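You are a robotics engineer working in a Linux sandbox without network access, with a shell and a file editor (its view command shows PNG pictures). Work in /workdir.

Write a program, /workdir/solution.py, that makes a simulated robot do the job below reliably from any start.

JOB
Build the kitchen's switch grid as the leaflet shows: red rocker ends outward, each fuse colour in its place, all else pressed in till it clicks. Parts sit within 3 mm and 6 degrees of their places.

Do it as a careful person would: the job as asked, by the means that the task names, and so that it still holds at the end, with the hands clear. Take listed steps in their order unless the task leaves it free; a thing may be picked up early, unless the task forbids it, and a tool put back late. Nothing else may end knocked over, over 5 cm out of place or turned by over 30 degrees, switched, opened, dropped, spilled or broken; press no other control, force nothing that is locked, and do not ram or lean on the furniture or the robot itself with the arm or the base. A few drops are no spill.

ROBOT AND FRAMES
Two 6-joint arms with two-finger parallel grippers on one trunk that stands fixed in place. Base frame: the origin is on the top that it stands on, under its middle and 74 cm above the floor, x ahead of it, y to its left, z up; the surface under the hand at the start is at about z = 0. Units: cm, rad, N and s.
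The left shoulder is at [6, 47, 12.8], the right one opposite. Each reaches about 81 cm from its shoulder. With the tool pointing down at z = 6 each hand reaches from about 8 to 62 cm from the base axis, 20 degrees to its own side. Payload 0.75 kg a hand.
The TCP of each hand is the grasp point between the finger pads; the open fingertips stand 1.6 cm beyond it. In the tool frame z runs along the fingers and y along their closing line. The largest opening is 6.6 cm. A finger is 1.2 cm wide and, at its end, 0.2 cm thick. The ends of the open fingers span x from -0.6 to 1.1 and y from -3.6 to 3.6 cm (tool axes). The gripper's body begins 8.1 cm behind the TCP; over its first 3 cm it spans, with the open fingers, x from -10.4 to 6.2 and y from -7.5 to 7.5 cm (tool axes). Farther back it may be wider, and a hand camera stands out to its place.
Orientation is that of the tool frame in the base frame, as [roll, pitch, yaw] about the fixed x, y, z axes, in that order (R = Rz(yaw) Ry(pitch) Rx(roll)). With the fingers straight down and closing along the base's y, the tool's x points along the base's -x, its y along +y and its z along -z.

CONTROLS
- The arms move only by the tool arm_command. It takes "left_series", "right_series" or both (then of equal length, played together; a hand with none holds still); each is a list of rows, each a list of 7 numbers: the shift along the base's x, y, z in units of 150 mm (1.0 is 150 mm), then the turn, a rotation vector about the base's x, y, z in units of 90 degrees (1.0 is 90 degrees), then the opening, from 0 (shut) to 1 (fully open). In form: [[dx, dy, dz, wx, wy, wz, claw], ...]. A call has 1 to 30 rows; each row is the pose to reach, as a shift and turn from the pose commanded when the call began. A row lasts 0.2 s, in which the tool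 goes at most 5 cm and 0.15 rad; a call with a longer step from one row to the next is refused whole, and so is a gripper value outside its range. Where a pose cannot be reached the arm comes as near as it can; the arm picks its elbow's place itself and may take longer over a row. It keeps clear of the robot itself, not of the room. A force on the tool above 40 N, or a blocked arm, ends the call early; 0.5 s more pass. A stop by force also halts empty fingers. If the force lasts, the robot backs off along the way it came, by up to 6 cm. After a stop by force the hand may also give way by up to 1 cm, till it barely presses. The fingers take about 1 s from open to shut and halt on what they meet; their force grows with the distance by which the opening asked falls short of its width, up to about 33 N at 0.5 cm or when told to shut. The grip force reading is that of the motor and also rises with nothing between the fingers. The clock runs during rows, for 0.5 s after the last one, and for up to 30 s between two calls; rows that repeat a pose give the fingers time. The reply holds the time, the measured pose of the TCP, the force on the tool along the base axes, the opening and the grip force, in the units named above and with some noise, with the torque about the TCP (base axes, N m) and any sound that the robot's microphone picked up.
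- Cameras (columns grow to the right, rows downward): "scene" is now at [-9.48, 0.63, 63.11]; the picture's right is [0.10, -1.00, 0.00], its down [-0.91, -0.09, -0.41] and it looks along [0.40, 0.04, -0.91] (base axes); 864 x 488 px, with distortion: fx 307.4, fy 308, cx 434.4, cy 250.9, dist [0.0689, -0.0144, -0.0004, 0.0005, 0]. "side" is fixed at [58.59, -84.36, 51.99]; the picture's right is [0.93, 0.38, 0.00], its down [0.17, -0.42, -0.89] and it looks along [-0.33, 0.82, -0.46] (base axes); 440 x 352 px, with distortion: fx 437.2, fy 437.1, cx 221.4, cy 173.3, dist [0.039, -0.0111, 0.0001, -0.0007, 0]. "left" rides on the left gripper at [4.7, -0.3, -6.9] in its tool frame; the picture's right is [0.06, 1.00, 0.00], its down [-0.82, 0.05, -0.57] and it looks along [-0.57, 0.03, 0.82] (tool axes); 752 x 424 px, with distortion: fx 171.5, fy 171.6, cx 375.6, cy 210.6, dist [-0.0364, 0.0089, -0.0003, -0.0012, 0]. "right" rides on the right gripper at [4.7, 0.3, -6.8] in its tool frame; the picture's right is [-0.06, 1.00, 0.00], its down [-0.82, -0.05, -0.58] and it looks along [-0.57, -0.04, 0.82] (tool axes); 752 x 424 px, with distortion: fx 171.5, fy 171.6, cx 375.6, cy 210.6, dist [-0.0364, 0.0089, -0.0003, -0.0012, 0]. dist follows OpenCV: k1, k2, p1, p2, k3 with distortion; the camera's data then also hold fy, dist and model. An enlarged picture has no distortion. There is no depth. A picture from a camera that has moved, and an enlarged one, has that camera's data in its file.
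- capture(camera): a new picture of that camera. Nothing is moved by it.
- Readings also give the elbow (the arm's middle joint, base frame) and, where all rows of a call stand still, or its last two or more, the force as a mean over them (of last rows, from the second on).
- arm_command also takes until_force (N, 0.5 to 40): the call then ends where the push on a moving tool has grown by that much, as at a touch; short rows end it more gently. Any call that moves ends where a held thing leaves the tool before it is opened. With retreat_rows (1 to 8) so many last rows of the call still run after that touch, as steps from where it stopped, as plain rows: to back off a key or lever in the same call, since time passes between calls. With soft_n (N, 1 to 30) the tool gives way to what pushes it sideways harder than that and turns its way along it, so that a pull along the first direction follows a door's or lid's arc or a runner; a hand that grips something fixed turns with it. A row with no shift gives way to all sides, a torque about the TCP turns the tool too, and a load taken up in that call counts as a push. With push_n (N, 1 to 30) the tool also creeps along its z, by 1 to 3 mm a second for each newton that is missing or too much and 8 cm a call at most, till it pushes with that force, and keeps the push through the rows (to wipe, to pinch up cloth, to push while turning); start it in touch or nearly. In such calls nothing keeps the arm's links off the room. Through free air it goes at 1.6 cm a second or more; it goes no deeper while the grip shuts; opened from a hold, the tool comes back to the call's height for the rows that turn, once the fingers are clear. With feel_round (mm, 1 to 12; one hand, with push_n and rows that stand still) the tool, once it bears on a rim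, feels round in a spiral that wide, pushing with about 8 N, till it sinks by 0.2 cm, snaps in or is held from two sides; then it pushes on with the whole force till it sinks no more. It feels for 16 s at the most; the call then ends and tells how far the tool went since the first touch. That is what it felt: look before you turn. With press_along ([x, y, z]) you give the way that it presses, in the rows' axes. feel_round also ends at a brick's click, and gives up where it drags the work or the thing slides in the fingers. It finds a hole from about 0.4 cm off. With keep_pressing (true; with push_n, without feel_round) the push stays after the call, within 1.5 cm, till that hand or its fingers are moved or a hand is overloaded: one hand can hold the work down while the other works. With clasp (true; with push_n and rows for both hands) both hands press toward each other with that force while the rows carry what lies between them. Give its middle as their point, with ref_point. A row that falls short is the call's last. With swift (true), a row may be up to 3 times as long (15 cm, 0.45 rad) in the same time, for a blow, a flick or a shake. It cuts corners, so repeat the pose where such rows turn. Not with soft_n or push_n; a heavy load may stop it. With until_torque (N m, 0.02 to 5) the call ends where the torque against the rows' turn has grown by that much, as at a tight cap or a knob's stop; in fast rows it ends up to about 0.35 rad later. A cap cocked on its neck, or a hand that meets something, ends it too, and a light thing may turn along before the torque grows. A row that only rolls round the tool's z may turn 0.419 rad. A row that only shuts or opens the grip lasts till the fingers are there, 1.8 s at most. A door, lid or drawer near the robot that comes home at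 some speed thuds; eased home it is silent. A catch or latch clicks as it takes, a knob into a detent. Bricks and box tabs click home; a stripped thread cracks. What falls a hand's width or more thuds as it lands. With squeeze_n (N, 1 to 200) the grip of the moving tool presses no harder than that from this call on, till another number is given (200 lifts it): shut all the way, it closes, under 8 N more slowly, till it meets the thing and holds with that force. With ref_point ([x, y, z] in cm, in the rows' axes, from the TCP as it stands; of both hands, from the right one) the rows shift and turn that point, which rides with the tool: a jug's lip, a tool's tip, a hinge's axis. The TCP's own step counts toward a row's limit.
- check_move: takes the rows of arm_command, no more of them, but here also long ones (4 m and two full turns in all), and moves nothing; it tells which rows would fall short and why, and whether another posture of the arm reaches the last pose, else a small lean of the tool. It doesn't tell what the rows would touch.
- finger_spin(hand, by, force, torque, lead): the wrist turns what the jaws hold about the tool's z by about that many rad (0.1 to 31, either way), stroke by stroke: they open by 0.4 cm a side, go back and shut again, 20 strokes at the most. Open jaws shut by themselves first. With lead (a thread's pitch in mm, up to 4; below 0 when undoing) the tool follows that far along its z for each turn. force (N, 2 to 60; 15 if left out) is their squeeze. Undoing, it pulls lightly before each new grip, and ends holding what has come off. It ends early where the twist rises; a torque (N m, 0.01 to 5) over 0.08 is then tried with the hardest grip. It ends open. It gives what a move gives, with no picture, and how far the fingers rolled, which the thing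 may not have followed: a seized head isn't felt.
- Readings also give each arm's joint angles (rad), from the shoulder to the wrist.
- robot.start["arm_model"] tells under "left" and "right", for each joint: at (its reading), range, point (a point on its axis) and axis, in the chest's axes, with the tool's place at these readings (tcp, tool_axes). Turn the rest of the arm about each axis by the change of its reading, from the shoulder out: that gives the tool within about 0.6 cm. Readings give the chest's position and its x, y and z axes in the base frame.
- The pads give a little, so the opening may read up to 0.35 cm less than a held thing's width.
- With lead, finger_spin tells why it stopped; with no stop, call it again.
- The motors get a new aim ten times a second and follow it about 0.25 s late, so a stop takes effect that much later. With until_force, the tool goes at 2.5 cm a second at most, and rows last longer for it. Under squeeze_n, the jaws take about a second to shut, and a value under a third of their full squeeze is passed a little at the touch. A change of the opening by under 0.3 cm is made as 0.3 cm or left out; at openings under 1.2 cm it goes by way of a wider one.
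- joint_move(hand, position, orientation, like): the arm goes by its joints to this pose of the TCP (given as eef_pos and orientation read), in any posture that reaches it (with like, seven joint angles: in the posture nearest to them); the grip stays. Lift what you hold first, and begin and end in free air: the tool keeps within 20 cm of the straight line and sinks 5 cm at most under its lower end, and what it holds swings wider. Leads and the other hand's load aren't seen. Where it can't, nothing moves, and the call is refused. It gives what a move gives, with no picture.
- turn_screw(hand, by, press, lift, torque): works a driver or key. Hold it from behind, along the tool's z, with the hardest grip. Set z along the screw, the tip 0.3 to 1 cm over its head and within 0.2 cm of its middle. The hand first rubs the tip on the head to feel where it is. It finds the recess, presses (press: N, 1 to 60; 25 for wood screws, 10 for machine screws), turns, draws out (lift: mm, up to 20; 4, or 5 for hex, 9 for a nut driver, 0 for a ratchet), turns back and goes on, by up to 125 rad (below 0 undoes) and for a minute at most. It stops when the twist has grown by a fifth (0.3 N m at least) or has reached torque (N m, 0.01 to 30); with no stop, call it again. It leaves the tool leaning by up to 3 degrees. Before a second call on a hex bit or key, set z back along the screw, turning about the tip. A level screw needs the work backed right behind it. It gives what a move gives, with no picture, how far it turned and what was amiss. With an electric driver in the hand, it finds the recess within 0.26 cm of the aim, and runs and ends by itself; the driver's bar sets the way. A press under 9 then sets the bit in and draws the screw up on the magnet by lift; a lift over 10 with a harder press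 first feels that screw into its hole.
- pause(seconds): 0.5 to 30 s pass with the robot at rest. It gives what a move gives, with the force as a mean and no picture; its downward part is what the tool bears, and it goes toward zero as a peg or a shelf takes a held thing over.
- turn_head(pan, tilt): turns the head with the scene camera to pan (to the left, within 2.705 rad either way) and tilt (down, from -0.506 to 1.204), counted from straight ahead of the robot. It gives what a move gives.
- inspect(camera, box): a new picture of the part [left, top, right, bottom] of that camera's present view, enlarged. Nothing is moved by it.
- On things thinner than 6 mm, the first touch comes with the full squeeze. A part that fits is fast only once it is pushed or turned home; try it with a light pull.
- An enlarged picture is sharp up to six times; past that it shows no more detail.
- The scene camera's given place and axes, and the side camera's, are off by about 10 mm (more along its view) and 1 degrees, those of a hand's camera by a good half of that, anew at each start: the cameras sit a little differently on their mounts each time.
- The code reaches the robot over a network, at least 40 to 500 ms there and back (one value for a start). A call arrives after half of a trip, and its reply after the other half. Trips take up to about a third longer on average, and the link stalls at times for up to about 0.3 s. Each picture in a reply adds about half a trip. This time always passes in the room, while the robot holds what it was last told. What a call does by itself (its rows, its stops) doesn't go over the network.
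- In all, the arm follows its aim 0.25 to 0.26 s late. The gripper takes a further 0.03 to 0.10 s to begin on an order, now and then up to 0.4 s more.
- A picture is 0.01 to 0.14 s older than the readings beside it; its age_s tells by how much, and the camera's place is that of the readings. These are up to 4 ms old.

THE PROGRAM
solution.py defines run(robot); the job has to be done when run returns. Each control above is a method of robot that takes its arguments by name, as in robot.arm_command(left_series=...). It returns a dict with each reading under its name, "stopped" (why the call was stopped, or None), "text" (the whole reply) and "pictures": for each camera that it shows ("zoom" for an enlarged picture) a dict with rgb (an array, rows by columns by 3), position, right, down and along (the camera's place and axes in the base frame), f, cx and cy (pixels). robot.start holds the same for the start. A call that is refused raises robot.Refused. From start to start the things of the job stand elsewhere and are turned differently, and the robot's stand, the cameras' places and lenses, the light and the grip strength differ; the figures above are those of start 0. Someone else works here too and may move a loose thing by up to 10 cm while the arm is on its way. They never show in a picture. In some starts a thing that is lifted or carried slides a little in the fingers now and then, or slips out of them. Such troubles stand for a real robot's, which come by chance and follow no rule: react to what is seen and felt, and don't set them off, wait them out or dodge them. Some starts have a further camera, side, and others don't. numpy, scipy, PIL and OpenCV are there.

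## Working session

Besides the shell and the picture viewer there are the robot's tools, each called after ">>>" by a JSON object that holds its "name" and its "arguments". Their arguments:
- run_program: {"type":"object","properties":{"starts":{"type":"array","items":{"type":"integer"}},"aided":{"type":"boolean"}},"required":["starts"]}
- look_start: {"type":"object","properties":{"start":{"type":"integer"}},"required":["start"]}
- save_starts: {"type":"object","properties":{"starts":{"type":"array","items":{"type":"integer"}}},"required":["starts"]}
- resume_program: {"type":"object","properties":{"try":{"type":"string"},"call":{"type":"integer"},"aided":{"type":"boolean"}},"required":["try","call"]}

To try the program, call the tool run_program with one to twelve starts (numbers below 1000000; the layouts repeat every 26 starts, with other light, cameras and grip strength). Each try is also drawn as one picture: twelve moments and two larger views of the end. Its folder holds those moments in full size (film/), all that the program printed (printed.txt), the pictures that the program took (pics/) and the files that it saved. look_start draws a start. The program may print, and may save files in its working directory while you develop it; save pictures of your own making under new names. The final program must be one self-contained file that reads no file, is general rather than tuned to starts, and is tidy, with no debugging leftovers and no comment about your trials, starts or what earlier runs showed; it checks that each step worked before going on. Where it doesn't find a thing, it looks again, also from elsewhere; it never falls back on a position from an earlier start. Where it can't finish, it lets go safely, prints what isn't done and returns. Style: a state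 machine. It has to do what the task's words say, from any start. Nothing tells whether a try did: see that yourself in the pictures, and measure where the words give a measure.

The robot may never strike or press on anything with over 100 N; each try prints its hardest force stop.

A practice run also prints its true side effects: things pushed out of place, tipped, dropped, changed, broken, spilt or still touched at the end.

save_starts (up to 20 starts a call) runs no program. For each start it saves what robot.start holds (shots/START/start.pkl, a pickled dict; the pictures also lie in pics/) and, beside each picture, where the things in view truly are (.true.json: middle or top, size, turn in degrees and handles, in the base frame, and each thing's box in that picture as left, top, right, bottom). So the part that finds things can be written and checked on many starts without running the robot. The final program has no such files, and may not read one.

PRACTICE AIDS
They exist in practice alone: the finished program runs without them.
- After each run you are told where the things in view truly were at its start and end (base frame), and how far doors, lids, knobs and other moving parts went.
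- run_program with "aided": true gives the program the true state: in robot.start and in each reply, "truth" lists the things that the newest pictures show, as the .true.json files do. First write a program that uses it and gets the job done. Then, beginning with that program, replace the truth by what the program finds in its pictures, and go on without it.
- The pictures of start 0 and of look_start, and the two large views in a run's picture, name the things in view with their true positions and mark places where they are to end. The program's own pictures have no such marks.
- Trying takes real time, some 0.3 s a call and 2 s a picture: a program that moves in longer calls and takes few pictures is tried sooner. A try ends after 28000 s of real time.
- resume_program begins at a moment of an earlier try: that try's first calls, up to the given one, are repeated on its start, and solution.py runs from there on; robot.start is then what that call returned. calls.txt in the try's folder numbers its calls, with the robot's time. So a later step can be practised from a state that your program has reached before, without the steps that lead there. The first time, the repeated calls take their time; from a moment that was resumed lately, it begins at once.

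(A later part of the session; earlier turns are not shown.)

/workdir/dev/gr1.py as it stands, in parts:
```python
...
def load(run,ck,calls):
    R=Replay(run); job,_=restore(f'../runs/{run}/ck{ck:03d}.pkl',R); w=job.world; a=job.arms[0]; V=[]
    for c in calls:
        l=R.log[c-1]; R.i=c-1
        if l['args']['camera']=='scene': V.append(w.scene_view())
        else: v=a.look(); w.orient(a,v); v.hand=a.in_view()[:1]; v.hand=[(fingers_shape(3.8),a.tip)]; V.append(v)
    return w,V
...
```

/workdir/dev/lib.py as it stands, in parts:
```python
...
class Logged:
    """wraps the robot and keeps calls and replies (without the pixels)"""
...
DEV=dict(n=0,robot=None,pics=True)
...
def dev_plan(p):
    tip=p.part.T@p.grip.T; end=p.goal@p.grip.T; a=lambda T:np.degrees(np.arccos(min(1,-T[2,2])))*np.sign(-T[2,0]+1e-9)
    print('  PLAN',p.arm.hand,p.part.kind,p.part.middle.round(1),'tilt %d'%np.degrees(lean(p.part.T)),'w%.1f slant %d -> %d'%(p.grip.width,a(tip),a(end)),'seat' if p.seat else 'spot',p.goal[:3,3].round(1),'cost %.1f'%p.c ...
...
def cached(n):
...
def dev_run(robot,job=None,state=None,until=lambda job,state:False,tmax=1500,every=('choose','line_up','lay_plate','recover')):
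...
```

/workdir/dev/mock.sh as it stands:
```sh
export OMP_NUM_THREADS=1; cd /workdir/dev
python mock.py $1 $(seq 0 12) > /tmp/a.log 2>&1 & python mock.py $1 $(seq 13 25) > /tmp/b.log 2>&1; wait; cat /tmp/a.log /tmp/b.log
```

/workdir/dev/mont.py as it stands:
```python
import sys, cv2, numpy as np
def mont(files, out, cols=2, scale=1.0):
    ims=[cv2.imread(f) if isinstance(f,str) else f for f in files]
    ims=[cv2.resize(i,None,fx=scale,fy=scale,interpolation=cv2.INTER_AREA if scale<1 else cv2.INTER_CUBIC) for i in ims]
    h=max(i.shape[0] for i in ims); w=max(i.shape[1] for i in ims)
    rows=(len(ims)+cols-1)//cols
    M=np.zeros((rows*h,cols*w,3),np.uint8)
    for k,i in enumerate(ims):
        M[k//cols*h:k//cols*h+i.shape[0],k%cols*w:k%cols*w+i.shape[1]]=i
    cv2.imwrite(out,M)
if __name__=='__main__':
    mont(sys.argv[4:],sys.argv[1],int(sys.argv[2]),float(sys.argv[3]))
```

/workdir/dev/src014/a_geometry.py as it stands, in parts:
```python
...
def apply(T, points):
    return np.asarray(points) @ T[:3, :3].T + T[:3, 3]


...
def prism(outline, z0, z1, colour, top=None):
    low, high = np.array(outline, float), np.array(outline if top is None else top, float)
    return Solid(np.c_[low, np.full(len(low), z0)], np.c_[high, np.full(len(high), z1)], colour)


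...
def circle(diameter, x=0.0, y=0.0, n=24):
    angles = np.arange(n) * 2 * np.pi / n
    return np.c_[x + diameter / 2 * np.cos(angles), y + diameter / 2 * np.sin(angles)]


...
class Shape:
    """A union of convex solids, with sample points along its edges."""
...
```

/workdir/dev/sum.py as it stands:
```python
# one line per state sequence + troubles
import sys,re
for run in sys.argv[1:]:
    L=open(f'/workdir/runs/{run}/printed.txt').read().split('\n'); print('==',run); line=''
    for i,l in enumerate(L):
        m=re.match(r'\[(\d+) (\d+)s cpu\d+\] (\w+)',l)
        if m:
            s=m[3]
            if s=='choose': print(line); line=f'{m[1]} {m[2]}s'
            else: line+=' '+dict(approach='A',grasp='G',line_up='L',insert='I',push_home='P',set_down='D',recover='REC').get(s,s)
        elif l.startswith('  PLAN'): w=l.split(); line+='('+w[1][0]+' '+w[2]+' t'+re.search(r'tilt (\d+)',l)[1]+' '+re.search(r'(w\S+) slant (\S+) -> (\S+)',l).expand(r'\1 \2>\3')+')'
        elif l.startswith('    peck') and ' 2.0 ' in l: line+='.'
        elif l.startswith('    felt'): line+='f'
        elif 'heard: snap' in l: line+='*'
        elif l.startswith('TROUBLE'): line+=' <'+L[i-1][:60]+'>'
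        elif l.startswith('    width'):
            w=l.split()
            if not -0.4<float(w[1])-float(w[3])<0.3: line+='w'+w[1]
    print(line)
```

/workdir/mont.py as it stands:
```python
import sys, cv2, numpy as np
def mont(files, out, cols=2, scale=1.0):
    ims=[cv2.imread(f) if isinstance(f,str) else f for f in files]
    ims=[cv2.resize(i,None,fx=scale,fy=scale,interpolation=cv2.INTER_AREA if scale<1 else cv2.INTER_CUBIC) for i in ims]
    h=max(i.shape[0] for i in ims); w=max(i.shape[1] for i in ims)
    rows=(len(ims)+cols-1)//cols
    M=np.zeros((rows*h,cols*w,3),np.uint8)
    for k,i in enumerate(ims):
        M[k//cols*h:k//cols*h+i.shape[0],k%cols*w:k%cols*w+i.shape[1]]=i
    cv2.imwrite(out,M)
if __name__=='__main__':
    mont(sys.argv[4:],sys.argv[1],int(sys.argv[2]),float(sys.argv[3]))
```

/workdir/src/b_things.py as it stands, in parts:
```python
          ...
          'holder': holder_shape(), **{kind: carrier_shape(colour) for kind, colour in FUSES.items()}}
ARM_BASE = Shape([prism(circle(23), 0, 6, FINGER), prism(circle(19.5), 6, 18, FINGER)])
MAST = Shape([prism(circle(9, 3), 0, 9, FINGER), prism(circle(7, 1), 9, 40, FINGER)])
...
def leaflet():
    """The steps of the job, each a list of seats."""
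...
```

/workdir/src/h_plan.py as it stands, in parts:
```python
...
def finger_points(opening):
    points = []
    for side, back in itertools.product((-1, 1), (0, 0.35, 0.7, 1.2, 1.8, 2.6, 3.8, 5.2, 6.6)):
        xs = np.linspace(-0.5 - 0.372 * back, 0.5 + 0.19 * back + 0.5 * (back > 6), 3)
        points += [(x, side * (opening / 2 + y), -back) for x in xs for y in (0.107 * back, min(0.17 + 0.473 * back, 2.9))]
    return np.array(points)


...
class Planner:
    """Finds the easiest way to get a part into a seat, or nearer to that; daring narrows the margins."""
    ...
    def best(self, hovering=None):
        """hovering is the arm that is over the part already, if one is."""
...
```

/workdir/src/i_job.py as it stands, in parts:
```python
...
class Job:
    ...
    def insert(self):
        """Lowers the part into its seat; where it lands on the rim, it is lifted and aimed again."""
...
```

```bash
cd /workdir/dev && cat > /tmp/l15.py <<'EOF'
import sys; sys.path.insert(0,'/workdir/dev')
from lib import *
n=15
for r1,r2 in ((11.5,9.75),(11,9.75),(10.5,9.75),(10.5,9),(10,9)):
    old,vs,tr=cached(n); w=old.world; w.loose,_=pickle.load(open(f'/workdir/dev/cache/loose{n:02d}.pkl','rb')); w.steps=leaflet()
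    AB=Shape([prism(circle(2*r1), 0, 6, FINGER), prism(circle(2*r2), 6, 18, FINGER)])
    w.robot_parts=[(AB,T) for _,T in w.robot_parts[:2]]+w.robot_parts[2:]
    for s in w.steps[0]+w.steps[1]: s.filled=True
    del w.large['frame']
    part=w.loose[6]; w.loose=[p for p in w.loose if p is part or p.kind not in('grommet','switch')]
    for d in (0,0.5,1):
        p=Planner(w,old.arms,part,d).best()
        print(r1,r2,d,end=' ')
        if p:
            dev_plan(p); tip=part.T@p.grip.T; F=apply(tip,finger_points(p.grip.opening)); B=apply(tip,BODY); c=np.array([6,47])
            rf=np.linalg.norm(F[:,:2]-c,axis=1); rb=np.linalg.norm(B[:,:2]-c,axis=1)
            print('      fingers r %.1f z %.1f; body r %.1f z %.1f'%(rf.min(),F[rf.argmin(),2],rb.min(),B[rb.argmin(),2]), tip[:3,2].round(2),p.grip.rough)
        else: print(None)
S=pickle.load(open('/tmp/reach.pkl','rb'))
T=np.array([s[0] for s in S]); SH=np.array([s[1] for s in S]); Y=np.array([s[2] for s in S]); M=np.array([s[3] for s in S])
fp=finger_points(6.6); F=fp@T[:,:3,:3].transpose(0,2,1)+T[:,None,:3,3]; rf=np.linalg.norm(F[...,:2]-SH[:,None,:2],axis=-1)
P=BODY@T[:,:3,:3].transpose(0,2,1)+T[:,None,:3,3]; rb=np.linalg.norm(P[...,:2]-SH[:,None,:2],axis=-1)
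print('free poses with closest fingers')
idx=np.flatnonzero(~Y&~M); o=idx[np.argsort(rf[idx].min(1))][:25]
for i in o: k=rf[i].argmin(); print('  finger r %.1f z %.1f  tip z %.1f body r %.1f'%(rf[i,k],F[i,k,2],T[i,2,3],rb[i].min()),(F[i,k,:2]-SH[i,:2]).round(1))
EOF
OMP_NUM_THREADS=1 python /tmp/l15.py
```

```text
11.5 9.75 0 None
11.5 9.75 0.5 None
11.5 9.75 1 None
11 9.75 0 None
11 9.75 0.5 None
11 9.75 1   PLAN left switch [17.9 44.2  2.1] tilt 102 w3.8 slant -28 -> -48 spot [27.  30.   2.4] cost 10.8
      fingers r 11.0 z 1.2; body r 10.3 z 12.5 [-0.27  0.4  -0.88] False
10.5 9.75 0 None
10.5 9.75 0.5 None
10.5 9.75 1   PLAN left switch [17.9 44.2  2.1] tilt 102 w3.8 slant -28 -> -48 spot [27.  30.   2.4] cost 10.0
      fingers r 11.0 z 1.2; body r 10.3 z 12.5 [-0.27  0.4  -0.88] False
10.5 9 0 None
10.5 9 0.5 None
10.5 9 1   PLAN left switch [17.9 44.2  2.1] tilt 102 w3.8 slant -28 -> -48 spot [27.  34.   2.4] cost 10.0
      fingers r 11.0 z 1.2; body r 10.3 z 12.5 [-0.27  0.4  -0.88] False
10 9 0 None
10 9 0.5 None
10 9 1   PLAN left switch [17.9 44.2  2.1] tilt 102 w3.8 slant -28 -> -48 spot [27.  32.   2.4] cost 10.0
      fingers r 11.0 z 1.2; body r 10.3 z 12.5 [-0.27  0.4  -0.88] False
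free poses with closest fingers
  finger r 0.5 z 26.6  tip z 21.4 body r 1.7 [ 0.4 -0.3]
  finger r 0.6 z 22.7  tip z 17.6 body r 1.2 [-0.1 -0.6]
  finger r 0.7 z 26.5  tip z 21.5 body r 1.0 [ 0.1 -0.6]
  finger r 0.9 z 28.2  tip z 21.9 body r 0.7 [ 0.8 -0.4]
  finger r 1.1 z 24.1  tip z 21.1 body r 0.9 [0.4 1. ]
  finger r 1.1 z 22.7  tip z 17.6 body r 1.3 [ 0.9 -0.6]
  finger r 1.2 z 26.9  tip z 20.5 body r 1.2 [ 1.2 -0.1]
  finger r 1.4 z 26.6  tip z 21.4 body r 0.8 [1.4 0.1]
  finger r 1.4 z 23.2  tip z 16.9 body r 0.4 [ 0.9 -1.1]
  finger r 1.4 z 25.4  tip z 18.5 body r 1.1 [ 0.4 -1.4]
  finger r 1.5 z 20.7  tip z 14.4 body r 0.5 [1.4 0.5]
  finger r 1.5 z 20.4  tip z 13.7 body r 2.0 [-0.2  1.5]
  finger r 1.5 z 24.1  tip z 21.1 body r 0.1 [1.3 0.7]
  finger r 1.5 z 26.5  tip z 21.5 body r 0.9 [ 0.9 -1.2]
  finger r 1.8 z 20.6  tip z 13.8 body r 2.4 [ 1.6 -0.8]
  finger r 1.8 z 23.1  tip z 16.5 body r 1.9 [ 1.8 -0.4]
  finger r 1.8 z 28.2  tip z 21.9 body r 0.5 [ 1.8 -0.5]
  finger r 1.9 z 26.8  tip z 19.7 body r 2.4 [ 1.8 -0.5]
  finger r 1.9 z 25.6  tip z 19.0 body r 1.9 [ 1.9 -0.2]
  finger r 2.0 z 22.7  tip z 17.6 body r 0.5 [ 1.9 -0.6]
  finger r 2.2 z 19.5  tip z 14.2 body r 0.7 [ 2.2 -0.1]
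  finger r 2.2 z 26.9  tip z 20.5 body r 1.0 [ 2.2 -0.1]
  finger r 2.2 z 23.2  tip z 16.9 body r 0.7 [ 1.9 -1.2]
  finger r 2.3 z 20.7  tip z 13.9 body r 3.2 [2.2 0.7]
  finger r 2.3 z 24.1  tip z 21.1 body r 1.1 [2.3 0.4]
```

```bash
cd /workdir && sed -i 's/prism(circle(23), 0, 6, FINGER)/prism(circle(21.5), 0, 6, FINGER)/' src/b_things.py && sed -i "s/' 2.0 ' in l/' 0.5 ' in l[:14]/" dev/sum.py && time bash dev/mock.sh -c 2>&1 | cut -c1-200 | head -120
```

```text
0 t 754 calls 482 cpu 15 picks 34 looks 2 the switch grid is built
1 t 811 calls 504 cpu 23 picks 34 looks 3 the switch grid is built
2 t 679 calls 438 cpu 13 picks 29 looks 0 the switch grid is built
3 t 717 calls 435 cpu 13 picks 25 looks 3 the switch grid is built
4 t 783 calls 488 cpu 18 picks 34 looks 5 the switch grid is built
5 t 715 calls 457 cpu 11 picks 30 looks 0 the switch grid is built
6 t 654 calls 406 cpu 11 picks 27 looks 1 the switch grid is built
7 t 813 calls 503 cpu 25 picks 34 looks 2 the switch grid is built
8 t 611 calls 399 cpu 13 picks 25 looks 0 the switch grid is built
9 t 850 calls 535 cpu 21 picks 39 looks 0 the switch grid is built
   345 approach HIT -0.1 at [ 28.7 -10.6   3.6][29. -9.  6.][ 29. -11.   4.]
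10 t 641 calls 412 cpu 15 picks 27 looks 1 the switch grid is built
11 t 721 calls 451 cpu 18 picks 29 looks 7 the switch grid is built
12 t 699 calls 447 cpu 16 picks 30 looks 2 the switch grid is built
13 t 763 calls 493 cpu 16 picks 34 looks 0 the switch grid is built
14 t 639 calls 402 cpu 16 picks 26 looks 2 the switch grid is built
15 t 661 calls 417 cpu 13 picks 27 looks 1 the switch grid is built
   189 approach HIT 0.2 at [18.3 43.6  3.9][30. 11. 11.][18. 44.  4.]
16 t 892 calls 536 cpu 27 picks 35 looks 1 the switch grid is built
17 t 633 calls 403 cpu 11 picks 25 looks 2 the switch grid is built
18 t 729 calls 446 cpu 15 picks 32 looks 0 the switch grid is built
19 t 753 calls 465 cpu 19 picks 31 looks 7 the switch grid is built
20 t 833 calls 519 cpu 18 picks 34 looks 2 the switch grid is built
21 t 963 calls 590 cpu 43 picks 46 looks 6 the switch grid is built
22 t 709 calls 452 cpu 14 picks 31 looks 0 the switch grid is built
23 t 707 calls 449 cpu 17 picks 32 looks 1 the switch grid is built
24 t 731 calls 466 cpu 20 picks 37 looks 1 the switch grid is built
25 t 800 calls 495 cpu 19 picks 34 looks 1 the switch grid is built
real	4m15.309s
user	7m43.173s
sys	0m5.353s
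```

```bash
cd /workdir && cat > dev/full.py <<'EOF'
import sys; sys.path.insert(0,'/workdir/dev')
from lib import *
def run(robot):
    robot=DEV['robot']=Logged(robot); dev_run(robot,tmax=950)
EOF
cp dev/full.py solution.py && rm -rf dev/src016 && cp -r src dev/src016 && df -h /workdir | tail -1
```

```text
/dev/vda        252G  6.5G   75G   8% /
```

>>> {"name": "run_program", "arguments": {"starts": [67,68,63,57], "aided": true}}

```text
start 67: the program ran to its end; ended at 591 s after 485 calls; force stops 0; side effects: none; picture: runs/016_start67/film.png
truly, at the start (base frame, cm): switch housing middle [29.2, 8.4, 3.4], turned -135.0 degrees; fuse carrier middle [37.6, -7.5, 3.0], turned 86.0 degrees; fuse carrier middle [21.2, -10.2, 3.0], turned -159.0 degrees; fuse carrier middle [39.9, -28.5, 3.0], turned -130.0 degrees; fuse carrier middle [41.2, -7.5, 3.0], turned -37.0 degrees; cable grommet middle [21.4, 24.8, 2.0], turned 163.0 degrees; cable grommet middle [24.1, 36.3, 2.0], turned 149.0 degrees; grid frame middle [40.5, 34.5, 2.5], turned -90.0 degrees; switch module middle [29.2, 42.6, 3.2], turned -90.0 degrees; fuse holder middle [29.4, -9.4, 3.0], turned -90.0 degrees; switch module middle [20.1, 42.6, 2.1], turned 173.0 degrees; fuse holder middle [29.7, -18.2, 2.4], turned 98.0 degrees; switch module middle [29.3, 27.9, 2.4], turned -44.0 degrees; fuse holder middle [19.0, -25.7, 1.7], turned 174.0 degrees; switch module middle [30.2, 36.7, 2.4], turned -174.0 degrees; fuse holder middle [27.4, -24.8, 2.4], turned -164.0 degrees
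truly, at the end (base frame, cm): switch housing middle [29.0, 8.5, 3.4], turned -134.0 degrees; fuse carrier middle [25.9, 9.6, 6.8], turned 46.0 degrees; fuse carrier middle [27.8, 11.7, 6.8], turned -134.0 degrees; fuse carrier middle [29.8, 13.6, 6.8], turned 46.0 degrees; fuse carrier middle [23.9, 7.6, 6.8], turned 45.0 degrees; cable grommet middle [31.4, 10.9, 2.2], turned 107.0 degrees; cable grommet middle [26.7, 6.0, 2.2], turned 77.0 degrees; grid frame middle [29.0, 8.5, 6.0], turned -134.0 degrees; switch module middle [28.3, 3.3, 6.0], turned -134.0 degrees; fuse holder middle [23.9, 7.6, 5.8], turned -134.0 degrees; switch module middle [30.3, 5.3, 6.0], turned -134.0 degrees; fuse holder middle [27.8, 11.6, 5.8], turned -134.0 degrees; switch module middle [32.2, 7.3, 6.0], turned -134.0 degrees; fuse holder middle [29.8, 13.6, 5.8], turned -134.0 degrees; switch module middle [34.2, 9.3, 6.0], turned -135.0 degrees; fuse holder middle [25.9, 9.6, 5.8], turned -134.0 degrees
 0.1 11.1]
    peck [ 1.4  0.8  1.2  0.6 -0.3 -0.2] [2.7 5.5 7.4]
    peck [ 0.  -0.6 -2.   0.2 -0.3 -0.1] [2.1 3.8 8.4]
[475 576s cpu76] check_seat
    orient right  blur 4 tries 0 sup 0.64 n 212 [ 1.   0.1  0.5 -0.1  1.6 -1.5]
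    orient right housing blur 2 tries 5 sup 0.26 n 142 [-0.4  0.  -1.4 -0.9 -0.1 -1.2]
    housing [ 0.3  0.2  0.9  0.  -0.   0.1]
    seat sup 0.67 q1.28 [-0.8  0.   0.8 -0.1  0.1 -0.2]
[476 576s cpu76] press
    push 7 [-0.  -3.1  0.5 -0.7  0.2 -0.2] [3.3 5.4 9.2] 0.0
    push 14 [ 0.2 -2.9  0.1 -0.4  0.1 -0.1] [-1.  -3.9 15.6] 0.0
   TEXT heard: snap
    push 21 [ 0.2 -3.4 -0.9 -0.7  0.2 -0.1] [-0.1 -0.5 26.4] 0.0
[484 588s cpu76] choose
the switch grid is built

start 68: the program ran to its end; ended at 859 s after 542 calls; force stops 0; side effects: none; picture: runs/016_start68/film.png
truly, at the start (base frame, cm): switch housing middle [33.3, 8.3, 3.4], turned -89.0 degrees; fuse carrier middle [32.5, -2.9, 0.6], turned 159.0 degrees; fuse carrier middle [46.5, -0.3, 0.6], turned 75.0 degrees; fuse carrier middle [20.4, -34.1, 0.6], turned -134.0 degrees; fuse carrier middle [44.1, -4.9, 0.9], turned 77.0 degrees; cable grommet middle [20.2, 37.5, 1.2], turned -72.0 degrees; cable grommet middle [43.3, 23.7, 2.0], turned -179.0 degrees; grid frame middle [40.5, 34.5, 2.5], turned -90.0 degrees; switch module middle [21.3, 23.2, 2.3], turned -136.0 degrees; fuse holder middle [39.2, -28.7, 2.3], turned -91.0 degrees; switch module middle [28.6, 47.6, 1.9], turned 80.0 degrees; fuse holder middle [26.0, -4.2, 1.7], turned 91.0 degrees; switch module middle [20.2, 42.9, 2.2], turned -173.0 degrees; fuse holder middle [19.2, -20.0, 1.6], turned -175.0 degrees; switch module middle [34.0, 21.2, 1.6], turned -88.0 degrees; fuse holder middle [27.2, -28.9, 2.4], turned -167.0 degrees
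truly, at the end (base frame, cm): switch housing middle [33.3, 8.5, 3.4], turned -89.0 degrees; fuse carrier middle [30.0, 12.7, 6.8], turned -89.0 degrees; fuse carrier middle [30.1, 9.9, 6.8], turned 91.0 degrees; fuse carrier middle [30.2, 7.1, 6.8], turned 91.0 degrees; fuse carrier middle [30.2, 4.3, 6.8], turned -89.0 degrees; cable grommet middle [33.2, 11.9, 2.2], turned -153.0 degrees; cable grommet middle [33.3, 5.1, 2.2], turned 139.0 degrees; grid frame middle [33.3, 8.5, 6.0], turned -89.0 degrees; switch module middle [36.4, 4.4, 6.0], turned -89.0 degrees; fuse holder middle [30.1, 9.9, 5.8], turned -89.0 degrees; switch module middle [36.3, 12.8, 6.0], turned -89.0 degrees; fuse holder middle [30.1, 12.7, 5.8], turned -89.0 degrees; switch module middle [36.3, 10.0, 6.0], turned -89.0 degrees; fuse holder middle [30.2, 4.3, 5.8], turned -89.0 degrees; switch module middle [36.4, 7.2, 6.0], turned -89.0 degrees; fuse holder middle [30.2, 7.1, 5.8], turned -89.0 degrees
ck [ 1.1 -0.3 -0.2  0.3 -0.2  0. ] [ 3.4  5.  10. ]
    peck [ 1.4  0.1  0.1  0.7 -0.2 -0.4] [4.6 5.5 3.4]
    peck [ 0.4 -0.2 -0.5  0.3 -0.  -0.3] [3.6 7.1 6.6]
[534 842s cpu89] check_seat
    orient right  blur 4 tries 0 sup 0.47 n 205 [ 1.3 -0.2 -0.6  0.1 -5.5  3.7]
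    orient right housing blur 2 tries 5 sup 0.22 n 166 [-0.7 -0.6 -0.4  2.   1.1 10.9]
    seat sup 0.47 q1.06 [ 0.8 -0.4  1.  -0.2 -0.4 -0.1]
[535 842s cpu89] press
    push 7 [-1.7 -2.5  1.4 -0.4  0.2 -0.1] [-0.3  1.  15. ] 0.0
    push 14 [-1.7 -2.5  1.2 -0.5  0.4  0.2] [-6.2 -9.2 18.2] 0.0
   TEXT heard: snap
    push 21 [-2.1 -2.8  0.2 -0.7  0.4  0.2] [-3.8 -5.9 24.5] 0.0
[541 856s cpu90] choose
the switch grid is built

start 63: the program ran to its end; ended at 729 s after 529 calls; force stops 0; side effects: none; picture: runs/016_start63/film.png
truly, at the start (base frame, cm): switch housing middle [23.9, -0.9, 3.4], turned -174.0 degrees; fuse carrier middle [23.8, -30.2, 3.0], turned -90.0 degrees; fuse carrier middle [46.3, -10.5, 0.6], turned -31.0 degrees; fuse carrier middle [21.1, -36.8, 3.0], turned -157.0 degrees; fuse carrier middle [27.1, -44.9, 0.6], turned 50.0 degrees; cable grommet middle [21.4, 33.0, 2.0], turned -127.0 degrees; cable grommet middle [39.2, 37.1, 1.3], turned 173.0 degrees; grid frame middle [40.5, 24.5, 2.5], turned -90.0 degrees; switch module middle [28.4, 35.6, 2.4], turned -145.0 degrees; fuse holder middle [30.0, -16.4, 2.4], turned 161.0 degrees; switch module middle [29.2, 27.2, 3.2], turned -90.0 degrees; fuse holder middle [29.4, -24.8, 3.0], turned -90.0 degrees; switch module middle [39.7, 11.4, 1.7], turned -90.0 degrees; fuse holder middle [19.0, -29.6, 1.2], turned 2.0 degrees; switch module middle [22.6, 16.6, 2.4], turned -21.0 degrees; fuse holder middle [42.2, -14.6, 2.0], turned 98.0 degrees
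truly, at the end (base frame, cm): switch housing middle [23.8, -0.4, 3.4], turned -174.0 degrees; fuse carrier middle [27.7, 3.1, 6.8], turned -175.0 degrees; fuse carrier middle [24.8, 2.8, 6.8], turned -175.0 degrees; fuse carrier middle [22.1, 2.6, 6.8], turned -174.0 degrees; fuse carrier middle [19.3, 2.3, 6.8], turned -175.0 degrees; cable grommet middle [20.4, -0.7, 2.2], turned -42.0 degrees; cable grommet middle [27.2, 0.0, 2.2], turned -59.0 degrees; grid frame middle [23.8, -0.4, 6.0], turned -174.0 degrees; switch module middle [19.9, -3.9, 6.0], turned -174.0 degrees; fuse holder middle [22.1, 2.6, 5.8], turned -174.0 degrees; switch module middle [22.7, -3.6, 6.0], turned -175.0 degrees; fuse holder middle [24.9, 2.9, 5.8], turned -175.0 degrees; switch module middle [25.5, -3.3, 6.0], turned -175.0 degrees; fuse holder middle [27.6, 3.1, 5.8], turned -175.0 degrees; switch module middle [28.2, -3.1, 6.0], turned -175.0 degrees; fuse holder middle [19.3, 2.3, 5.8], turned -174.0 degrees
0.1  0.   0.1] [ 1.2 -4.1 11.2]
   TEXT the left tool went since the first touch: [0.03, -0.05, -0.03]
    felt [-0.5 -0.1 -1.8  0.1 -0.4  1.1] [ 0.  11.4  9.8]
[520 714s cpu103] check_seat
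    orient left  blur 3 tries 0 sup 0.67 n 249 [-1.  -3.5 -1.1 -3.  -1.4  4.5]
    orient left housing blur 2 tries 5 sup 0.22 n 157 [ 0.8 -0.4 -1.6 -1.2  0.3 -3.4]
    seat sup 0.52 q1.18 [-0.4  1.6  2.1 -0.4  0.8  0.4]
[521 714s cpu103] press
    push 7 [-0.9  1.2  0.6  0.   0.  -0. ] [ 1.  -2.5 16.8] 0.0
    push 14 [-0.8  1.   0.5  0.   0.1  0. ] [-2.7  7.8 19.2] 0.0
   TEXT heard: snap
    push 21 [-1.   1.7 -0.5  0.4  0.1 -0.1] [-3.5  5.4 29.4] 0.0
[528 726s cpu103] choose
the switch grid is built

start 57: the program ran to its end; ended at 487 s after 402 calls; force stops 0; side effects: none; picture: runs/016_start57/film.png
truly, at the start (base frame, cm): switch housing middle [28.8, 4.1, 3.4], turned -92.0 degrees; fuse carrier middle [23.1, -25.5, 3.0], turned -169.0 degrees; fuse carrier middle [14.9, -18.3, 1.8], turned 27.0 degrees; fuse carrier middle [29.5, -33.4, 3.0], turned 2.0 degrees; fuse carrier middle [11.2, -21.9, 0.6], turned -6.0 degrees; cable grommet middle [17.5, 19.1, 2.0], turned 44.0 degrees; cable grommet middle [16.8, 24.2, 2.0], turned 52.0 degrees; grid frame middle [34.6, 28.8, 2.5], turned -89.0 degrees; switch module middle [20.3, 30.4, 2.4], turned 94.0 degrees; fuse holder middle [24.4, -14.4, 3.0], turned -90.0 degrees; switch module middle [33.7, 41.6, 2.0], turned 82.0 degrees; fuse holder middle [14.1, -29.0, 1.7], turned -177.0 degrees; switch module middle [34.8, 18.1, 2.4], turned 63.0 degrees; fuse holder middle [33.6, -9.2, 1.8], turned 106.0 degrees; switch module middle [23.5, 20.4, 3.2], turned -89.0 degrees; fuse holder middle [22.8, -31.2, 2.4], turned 156.0 degrees
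truly, at the end (base frame, cm): switch housing middle [28.6, 3.9, 3.4], turned -91.0 degrees; fuse carrier middle [25.7, 8.2, 6.8], turned -91.0 degrees; fuse carrier middle [25.6, 5.4, 6.8], turned 89.0 degrees; fuse carrier middle [25.5, 2.6, 6.8], turned 89.0 degrees; fuse carrier middle [25.4, -0.2, 6.8], turned -91.0 degrees; cable grommet middle [28.6, 0.5, 2.2], turned 27.0 degrees; cable grommet middle [28.7, 7.3, 2.2], turned 49.0 degrees; grid frame middle [28.6, 3.9, 6.0], turned -91.0 degrees; switch module middle [31.8, 5.3, 6.0], turned -91.0 degrees; fuse holder middle [25.5, 2.6, 5.8], turned -91.0 degrees; switch module middle [31.9, 8.1, 6.0], turned -91.0 degrees; fuse holder middle [25.6, 5.4, 5.8], turned -91.0 degrees; switch module middle [31.7, -0.3, 6.0], turned -91.0 degrees; fuse holder middle [25.6, 8.2, 5.8], turned -91.0 degrees; switch module middle [31.7, 2.5, 6.0], turned -91.0 degrees; fuse holder middle [25.4, -0.2, 5.8], turned -91.0 degrees
  0.1  0.5 -0.3 -0.1] [ 4.3  6.4 10.4]
    peck [ 0.2  0.2 -0.1  0.2 -0.2 -0.1] [ 3.2  4.8 11.4]
[391 470s cpu69] check_seat
    orient right  blur 4 tries 0 sup 0.62 n 213 [-0.1  0.   0.8  1.5  0.7 -1.8]
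    orient right housing blur 2 tries 5 sup 0.19 n 165 [ 0.2  0.7 -0.5 -0.   0.1  0. ]
    seat sup 0.52 q1.15 [-0.7  0.7  1.6 -0.4 -0.4  0.1]
[392 470s cpu69] press
    push 7 [ 0.1 -2.3  0.5 -0.4  0.2 -0.2] [ 0.6  0.2 10.4] 0.0
    push 14 [ 0.1 -2.1  0.2 -0.5 -0.   0. ] [-2.6 -5.9 13.9] 0.0
    push 21 [ 0.1 -2.   0.  -0.5 -0.   0. ] [-2.6 -6.6 22.5] 0.0
   TEXT heard: snap
    push 28 [-0.4 -2.5 -1.1 -0.7  0.1  0. ] [ 1.9  3.8 36.9] 0.0
[401 484s cpu69] choose
the switch grid is built
```

```bash
cd /workdir && python dev/sum.py 016_start67 016_start68 016_start63 016_start57 | cut -c1-330
```

```text
== 016_start67
 begin calibrate
31 44s A(l grommet t0 w2.6 0>0) G L I.. P*
47 61s A(l grommet t0 w2.6 0>0) G L I. P*
62 77s A(l frame t0 w2.1 0>0) G L I. P*
76 92s A(l switch t0 w3.4 0>0) G L I.. P*
91 107s A(l switch t86 w4.6 -30>56) G D
101 122s A(l switch t0 w3.4 0>0) G L I.. P*
117 138s A(l switch t86 w4.6 2>2) G D
127 151s A(l switch t86 w4.6 -37>49) G D
139 167s A(l switch t0 w3.4 0>0) G L I. P*
152 181s A(l switch t102 w4.2 -22>-42) G D
162 195s A(l switch t85 w4.6 -36>49) G D
172 208s A(l switch t0 w3.4 0>0) G L replan(l switch t0 w3.4 -18>-18) L replan(l switch t0 w3.4 1>1) L I. P*
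193 229s A(r holder t0 w2.5 7>7) G L I. P*
208 247s A(r holder t86 w2.5 -30>56) G D
219 262s A(l holder t0 w2.5 0>0)(l holder t0 w2.5 0>0) G L I. P*
232 279s A(r holder t86 w2.5 -44>42) G D
244 297s A(l holder t0 w2.5 0>0) G L I.... P*
265 320s A(r holder t110 w4.6 7>-14) G D
277 336s A(r holder t90 w4.6 -41>49) G D
289 355s A(l holder t0 w2.5 0>0) G L I.. P*
306 375s A(r black t0 w2.0 7>7)
309 380s A(r brown t0 w2.0 13>14) G L I.. P check_seat
327 398s A(r brown t0 w2.0 -27>-27)(r brown t4 w2.0 -32>-27) G L I. P L I. P L I. P L I. P L replan(r brown t4 w2.0 -26>-21) D
369 444s A(l brown t0 w2.0 0>0) A(r brown t85 w2.0 -12>-11) G D
383 465s A(l red t0 w1.4 7>7) G L I. P check_seat
399 483s A(r brown t86 w2.0 -37>49) G D
412 505s A(l brown t0 w2.0 0>0) G L I.. P check_seat
428 524s look_closer
431 530s A(r black t15 w2.0 14>7)(r black t0 w2.0 7>7) G L I.. P check_seat
448 548s A(r plate t0 w2.1 0>0) G L <line_up: the housing is not where it was> REC replan(r plate t0 w2.1 0>0) L lay_plate check_seat press*
484 588s
== 016_start68
 begin calibrate
31 58s A(l grommet t0 w2.6 0>0) G L I. P*
46 81s A(l grommet t61 w2.6 -26>25) G D
56 97s A(l grommet t90 w2.6 -41>49)(l grommet t89 w2.6 -40>49) G D
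67 118s A(l grommet t0 w2.6 0>0) G L I. P*
82 140s A(l frame t0 w2.1 0>0) G L I.. P*
101 165s A(l switch t55 w3.4 -41>14) G L I....... L replan(l switch t58 w3.4 -58>0) L I. P*
137 212s A(l switch t91 w4.6 -35>56) G D
148 232s A(l switch t0 w3.4 0>0) G L I. P*
162 254s A(l switch t116 w4.6 -4>21) G D
172 269s A(l switch t90 w4.6 -41>49) G D
183 287s A(l switch t0 w3.4 0>0) G L I.. P*
199 311s look_closer
201 314s A(l switch t75 w3.8 -27>-43) G D
211 332s A(l switch t86 w4.6 -22>63) G D
221 348s A(l switch t0 w3.4 0>0)(l switch t0 w3.4 0>0) G L I.. P*
238 373s A(r holder t67 w2.5 39>-27) look_closer A(r holder t68 w2.5 40>-27) G L I. P*
255 402s A(r holder t90 w4.6 -41>49) G D
266 422s A(l holder t0 w2.5 0>0)(l holder t0 w2.5 0>0) G L I. P*
284 448s A(r holder t90 w4.6 -41>49) G D
297 471s A(l holder t0 w2.5 0>0)(l holder t0 w2.5 0>0) G L I.. P*
314 496s A(r holder t110 w4.6 9>28) G D
326 516s A(r holder t90 w4.6 -34>56) G D
337 536s A(l holder t0 w2.5 0>0) G L I.. P*
354 561s A(r brown t85 w2.0 -19>-18) G D
365 579s A(r brown t86 w2.0 -37>49) G D
377 600s A(l brown t0 w2.0 0>0)(l brown t21 w2.0 14>-7) G L replan(l brown t21 w2.0 35>13) D
392 624s A(l brown t0 w2.0 0>0) G L I. P check_seat
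405 641s A(l brown t86 w3.6 -4>-4)(l brown t91 w3.6 0>-17) G D
415 658s A(l brown t86 w2.0 -36>49)(l brown t85 w2.0 -36>49) G D
425 675s A(l brown t0 w2.0 0>0) G L I. P check_seat
438 693s A(r black t86 w4.0 22>22) G D
450 713s A(r black t86 w1.4 -30>56) G D
460 730s A(l black t0 w2.0 0>0) G L I.. P check_seat
476 754s A(r red t86 w4.0 22>22) G D
487 773s A(r red t85 w2.0 -36>49) G D
498 791s A(l red t0 w2.0 0>0) G L I. P check_seat
512 812s A(r plate t0 w2.1 6>7) G L lay_plate check_seat press*
541 856s
== 016_start63
 begin calibrate
31 50s A(l grommet t0 w2.6 0>0) <approach: the grommet is not where it was> REC
44 58s A(l grommet t0 w2.6 0>0) G L I. P*
58 92s A(l grommet t95 w2.6 -39>56)(l grommet t89 w2.6 -40>49) G D
69 111s A(r grommet t0 w2.6 0>0) G L I. P*
85 133s A(l frame t0 w2.1 0>0) G L I. P L I.. P L I. P*
134 186s A(l switch t0 w3.4 0>0) G L I. P*
153 207s A(l switch t68 w3.4 47>-21) look_closer A(l switch t69 w4.6 -27>42) G D
166 228s A(l switch t0 w3.4 7>7) G L I. P*
180 246s A(l switch t86 w4.6 -37>49) G D
190 262s A(l switch t0 w3.4 -7>-7) G L I. P*
203 280s A(l switch t86 w4.6 -37>49) G D replan(l switch t86 w4.6 -37>49) D replan(l switch t86 w4.6 -37>49) D
219 303s A(l switch t0 w3.4 0>0)(l switch t0 w3.4 0>0) G L replan(l switch t0 w3.4 -24>-24) D
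233 321s A(l switch t0 w3.4 0>0)(l switch t0 w3.4 0>0) G L I.. P*
252 344s A(r holder t0 w2.5 0>0) G L I.. P*
268 365s A(r holder t86 w4.6 -30>56) G D
278 380s A(r holder t0 w2.5 0>0) G L I. P*
292 397s A(r holder t101 w4.6 16>14) G D
302 412s A(r holder t90 w4.6 -41>49) G D
312 427s A(r holder t0 w2.5 -7>-7) G L I.. P*
327 446s A(r holder t86 w4.6 -4>-4) G D
337 458s A(r holder t86 w4.6 -37>49) G D
348 476s A(r holder t0 w2.5 7>7) G L I. P*
361 492s A(r brown t0 w2.0 -6>-7) G L I. P check_seat
374 508s A(r brown t0 w2.0 7>7) G L I. P check_seat
390 527s A(r red t85 w2.0 36>-49) look_closer A(r red t86 w2.0 37>-49) G D replan(r red t85 w2.0 57>-28) D
407 552s A(r red t0 w2.0 0>0) A(r red t85 w2.0 -5>-4) G D
419 567s A(r red t86 w2.0 -37>49) G D
430 584s A(r red t0 w2.0 0>0) G L I.. P check_seat
447 604s A(r black t86 w2.0 -4>-4) G D
457 618s A(r black t86 w2.0 -37>49) G D
468 635s A(r black t0 w2.0 -7>-7) G L I. P check_seat
483 653s A(r plate t0 w3.4 0>0) G L lay_plate check_seat
501 674s A(l plate t0 w3.4 0>0) G L lay_platef check_seat press*
528 726s
== 016_start57
 begin calibrate
31 44s A(l grommet t0 w2.6 0>0) G L I. P*
44 58s A(l grommet t0 w2.6 0>0) G L I. P*
56 72s A(l frame t0 w2.1 0>0) G L I. P*
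74 89s A(l switch t0 w3.4 0>0) G L I. P*
88 104s A(l switch t86 w4.6 -23>63) <approach: the switch is not where it was> REC
100 110s A(l switch t86 w4.6 -37>49) G D
110 133s A(l switch t0 w3.4 0>0) G L I....... L I. P*
143 168s A(l switch t85 w4.6 -30>63) G D
155 188s A(l switch t0 w3.4 0>0) G L I. P*
169 205s A(l switch t86 w4.6 -2>-1) G D
179 218s A(l switch t85 w4.6 -36>49) G D
189 230s A(l switch t0 w3.4 0>0) G L I. P*
203 247s A(r holder t0 w2.5 0>0) G L I. P*
217 264s A(r holder t54 w2.5 -33>21) G L I. P*
231 284s A(r holder t86 w4.6 -37>49) G D
241 298s A(r holder t0 w2.5 0>0) G L I. P*
256 315s A(r holder t110 w4.6 -10>-28) G D
266 327s A(r holder t90 w4.6 -34>56) G D
278 344s A(r holder t0 w2.5 7>7) G L I. P*
297 364s A(r red t0 w2.0 6>7) G L I. P check_seat
311 379s A(r brown t0 w2.0 0>0) G L I. P check_seat
324 394s A(r brown t0 w2.0 14>14) G L I.. P check_seat
341 412s A(r black t86 w2.0 -37>49) G D
351 429s A(r black t0 w2.0 0>0) G L I... P check_seat
368 447s A(r plate t0 w3.4 0>0) G L lay_plate check_seat press*
401 484s
```

View /workdir/runs/016_start68/film.png

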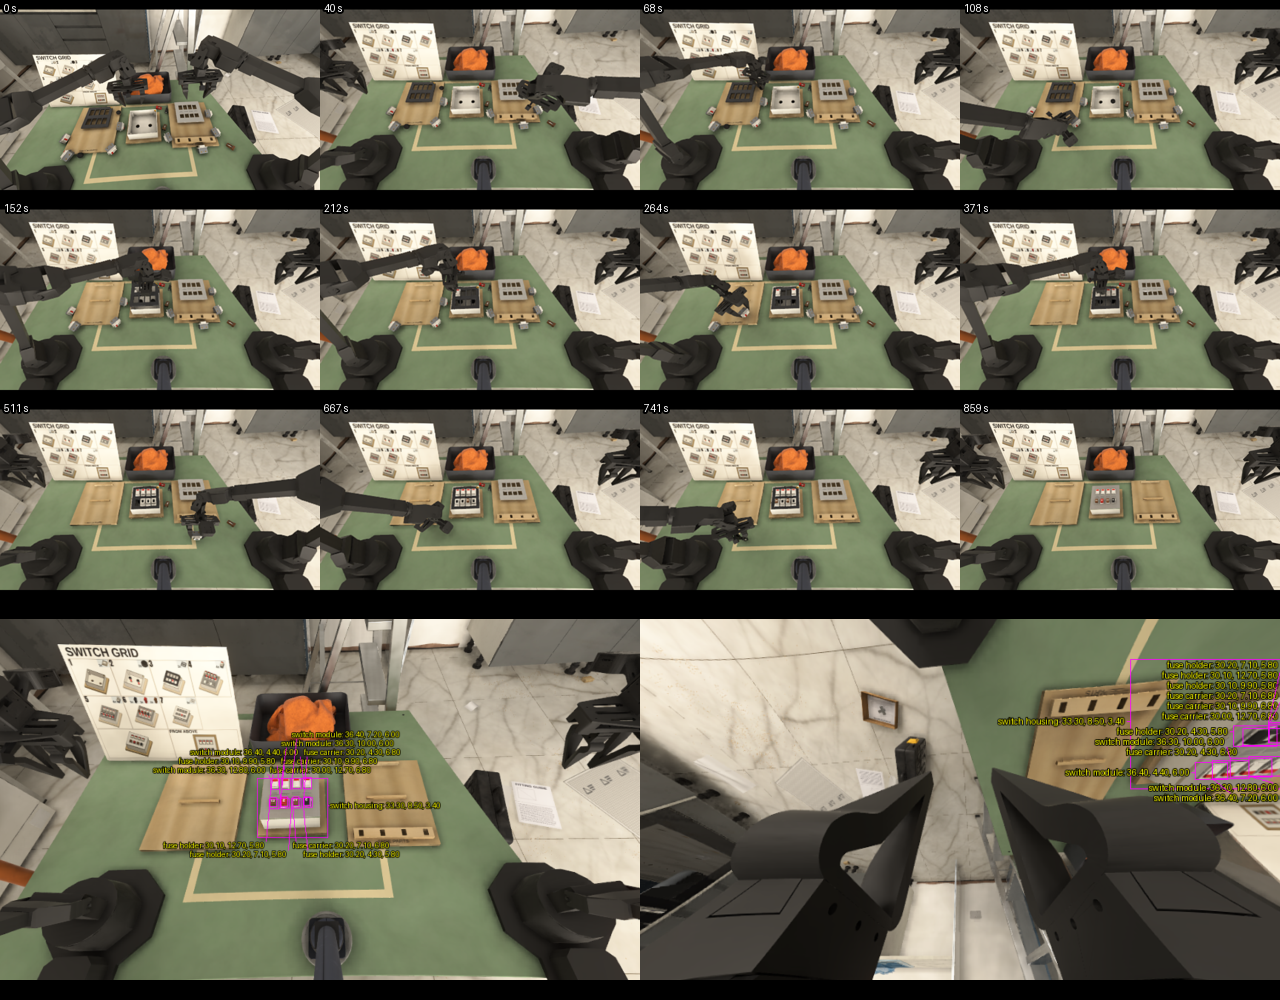

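```bash
cd /workdir && ls runs/016_start67 | grep -v '^ck\|^d[0-9]' ; awk '/^\[327 /,/^\[383 /' runs/016_start67/printed.txt | cut -c1-170 | grep -v "orient"
```

```text
calls.txt
film
film.png
log.pkl
pics
printed.txt
solution.py
[327 398s cpu56] choose
[327 398s cpu56] approach
  PLAN right brown fuse [ 41.4 -28.1   3. ] tilt 0 w2.0 slant -27 -> -27 seat [30.4 13.8  7.5] cost 2.4
    variants [('brown fuse', 3.96), ('red fuse', -0.96), ('black fuse', -1.73)]
    examine brown fuse q1.07 sup0.80 spill0.10 tilt 4 False rest 0.72 [ 0.  -1.8 -6.9 -4.1  2.2 -1.5]
  PLAN right brown fuse [ 41.3 -28.3   2.3] tilt 4 w2.0 slant -32 -> -27 seat [30.4 13.8  7.5] cost 2.4
[329 401s cpu57] grasp
    landed [-2.3  0.3  2.3 -0.1  0.7  0. ] [ 6.4  4.7 -2. ]
    width 1.87 of 2.00 [-2.2  0.2  2.3 -0.   0.4  0. ]
[332 405s cpu57] line_up
    housing [ 0.1 -0.5  0.1 -0.   0.1  0.1]
    hold sup 0.50 (0.35) n 74 [ 0.9  0.1 -0.1  0.   6.2  0.1]
    over [-0.1  0.3 -8.8  4.2 -4.1 -0. ]
    housing [ 0.1  0.4  0.1 -0.   0.   0.1]
    hold sup 0.41 (0.41) n 74 [ 0.3  0.  -0.3 -0.  -0.1  0.1]
    over [ 3.7 -2.8  6.6  0.4  0.1 -0.6]
    housing [-0.  -0.1  0.   0.   0.1  0. ]
    hold sup 0.41 (0.41) n 74 [-0.1 -0.   0.1 -0.  -0.   0. ]
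    over [ 1.8 -0.9  4.4  0.4 -0.2 -0.3]
[339 412s cpu58] insert
    peck 0.5 [ 1.  -2.3 -7. ] [1.1 1.1 2. ]
[340 414s cpu58] push_home
    push 7 [ 0.7 -3.  20.   1.2 -0.5 -0.2] [-1.  -0.2 18.4] 1.89
[342 416s cpu58] line_up
    housing [ 0.1  0.3  0.1  0.   0.  -0. ]
    hold sup 0.31 (0.31) n 74 [0.1 0.  0.1 0.  0.2 0. ]
    over [ 0.1 -2.5  1.9  0.1 -0.2 -0.2]
    housing [ 0.1 -0.3  0.   0.   0.1  0. ]
    hold sup 0.43 (0.43) n 74 [ 0.  -0.  -0.2  0.  -0.1 -0. ]
    over [-0.2 -1.2 -8.8 -1.1  0.2  0.3]
[346 418s cpu59] insert
    peck 0.5 [-0.9 -1.4 -6.8] [ 4.1 10.7  3. ]
[347 420s cpu59] push_home
    push 7 [ 0.4 -1.3 20.   1.3 -0.7  0.1] [-0.1  0.1 17.5] 1.87
[349 422s cpu59] line_up
    housing [0.1 0.1 0.  0.  0.  0.1]
    hold sup 0.40 (0.40) n 74 [ 0.   0.   0.2  0.  -0.  -0.1]
    over [-0.7 -1.1  5.1  0.7 -0.1  0. ]
    housing [-0.2 -0.4  0.  -0.   0.  -0.1]
    hold sup 0.21 (0.21) n 74 [-0.   0.  -0.   0.   0.1 -0. ]
    over [ -0.4  -2.1 -10.7  -0.9   0.1   0.2]
[353 425s cpu60] insert
    peck 0.5 [-0.4 -2.2 -6.8] [ 3.8 11.6  2.9]
[354 426s cpu60] push_home
    push 7 [ 0.  -2.1 19.8  1.1 -0.4 -0.2] [-1.1  0.4 17.7] 1.87
[356 428s cpu60] line_up
    housing [0.2 0.4 0.  0.  0.  0.1]
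    hold sup 0.36 (0.36) n 74 [ 0.  -0.1  0.1 -0.  -0.1 -0. ]
    over [-1.  -1.4  6.7  0.4 -0.1  0.1]
    housing [-0.3 -0.   0.   0.   0.1 -0.1]
    hold sup 0.40 (0.40) n 74 [ 0.   0.1 -0.  -0.   0.   0.1]
    over [-0.5 -0.3 -3.2 -0.3  0.   0.1]
[360 431s cpu61] insert
    peck 0.5 [-0.6 -1.5 -7.4] [3.3 9.8 3.1]
[361 433s cpu61] push_home
    push 7 [-0.2 -1.8 19.8  1.3 -0.5  0. ] [ 0.   0.8 16. ] 1.87
[363 435s cpu61] line_up
[363 435s cpu61] replan
  PLAN right brown fuse [ 41.3 -28.3   2.3] tilt 4 w2.0 slant -26 -> -21 spot [17.  -2.   2.7] cost 3.3
[363 435s cpu61] set_down
    hold sup 0.64 (0.64) n 74 [-0.1 -0.1 -1.   0.1 -0.  -0.4]
    down [-0.1 -2.4 -2.7 -0.7  0.3  0.2] [ 0.3 -0.2  2. ]
[369 444s cpu62] choose
[369 444s cpu62] approach
  PLAN left brown fuse [17.  -2.2  1.8] tilt 0 w2.0 slant 0 -> 0 seat [30.4 13.7  7.5] cost 0.4
    variants [('brown fuse', 6.53), ('red fuse', 0.27), ('black fuse', -0.64)]
    examine brown fuse q1.06 sup0.45 spill0.01 tilt 85 True rest 0.00 [-14.9   0.7 -20.  -27.8 -80.9   1.6]
[372 450s cpu62] approach
  PLAN right brown fuse [16.4 -2.4  0.6] tilt 85 w2.0 slant -12 -> -11 spot [ 13.  -14.    0.7] cost 11.0
    variants [('brown fuse', 6.38), ('red fuse', 0.26), ('black fuse', -0.55)]
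    examine brown fuse q1.03 sup0.38 spill0.02 tilt 85 True rest 0.00 [ 0.2  0.2  0.   0.   0.  -0. ]
[375 455s cpu63] grasp
    landed [-0.9 -3.  -0.9  0.6  0.1  0.2] [0.5 0.6 2. ]
    width 1.87 of 2.00 [-0.9 -2.8  0.1  0.5  0.2  0.2]
[378 459s cpu63] set_down
    hold sup 0.35 (0.35) n 215 [-1.2 -0.1  0.1 -0.1  1.2  0.4]
    down [ 0.  -1.1 -0.2 -0.3  0.  -0.1] [ 0.2 -1.1 11.7]
[383 465s cpu63] choose
```

```bash
cd /workdir/runs/016_start67 && ls d32[5-9]* d33* d34* d36* | tr '\n' ' '; cd /workdir && cat mont.py | head -20; python - <<'EOF'
import cv2,numpy as np,glob
def crop(f,w=250,h=200,s=2.4):
    im=cv2.imread(f); m=(im[...,0]>200)&(im[...,1]<70)&(im[...,2]>200); ys,xs=np.nonzero(m); c=(float(np.median(xs)),float(np.median(ys))) if len(xs) else (376,212)
    return cv2.resize(cv2.getRectSubPix(im,(w,h),c),None,fx=s,fy=s,interpolation=cv2.INTER_CUBIC)
fs=sorted(glob.glob('runs/016_start67/d32[89]*')+glob.glob('runs/016_start67/d33[0-9]*'))
print(fs)
ims=[cv2.imread(f) for f in fs[:4]]
cv2.imwrite('v/a.png',np.vstack([np.hstack(ims[:2]),np.hstack(ims[2:4])]))
EOF
```

```text
d327_seat.jpg d329_examine.jpg d335_hold.jpg d337_hold.jpg d339_hold.jpg d344_hold.jpg d346_hold.jpg d360_hold.jpg d366_hold.jpg import sys, cv2, numpy as np
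def mont(files, out, cols=2, scale=1.0):
    ims=[cv2.imread(f) if isinstance(f,str) else f for f in files]
    ims=[cv2.resize(i,None,fx=scale,fy=scale,interpolation=cv2.INTER_AREA if scale<1 else cv2.INTER_CUBIC) for i in ims]
    h=max(i.shape[0] for i in ims); w=max(i.shape[1] for i in ims)
    rows=(len(ims)+cols-1)//cols
    M=np.zeros((rows*h,cols*w,3),np.uint8)
    for k,i in enumerate(ims):
        M[k//cols*h:k//cols*h+i.shape[0],k%cols*w:k%cols*w+i.shape[1]]=i
    cv2.imwrite(out,M)
if __name__=='__main__':
    mont(sys.argv[4:],sys.argv[1],int(sys.argv[2]),float(sys.argv[3]))
['runs/016_start67/d329_examine.jpg', 'runs/016_start67/d335_hold.jpg', 'runs/016_start67/d337_hold.jpg', 'runs/016_start67/d339_hold.jpg']
```

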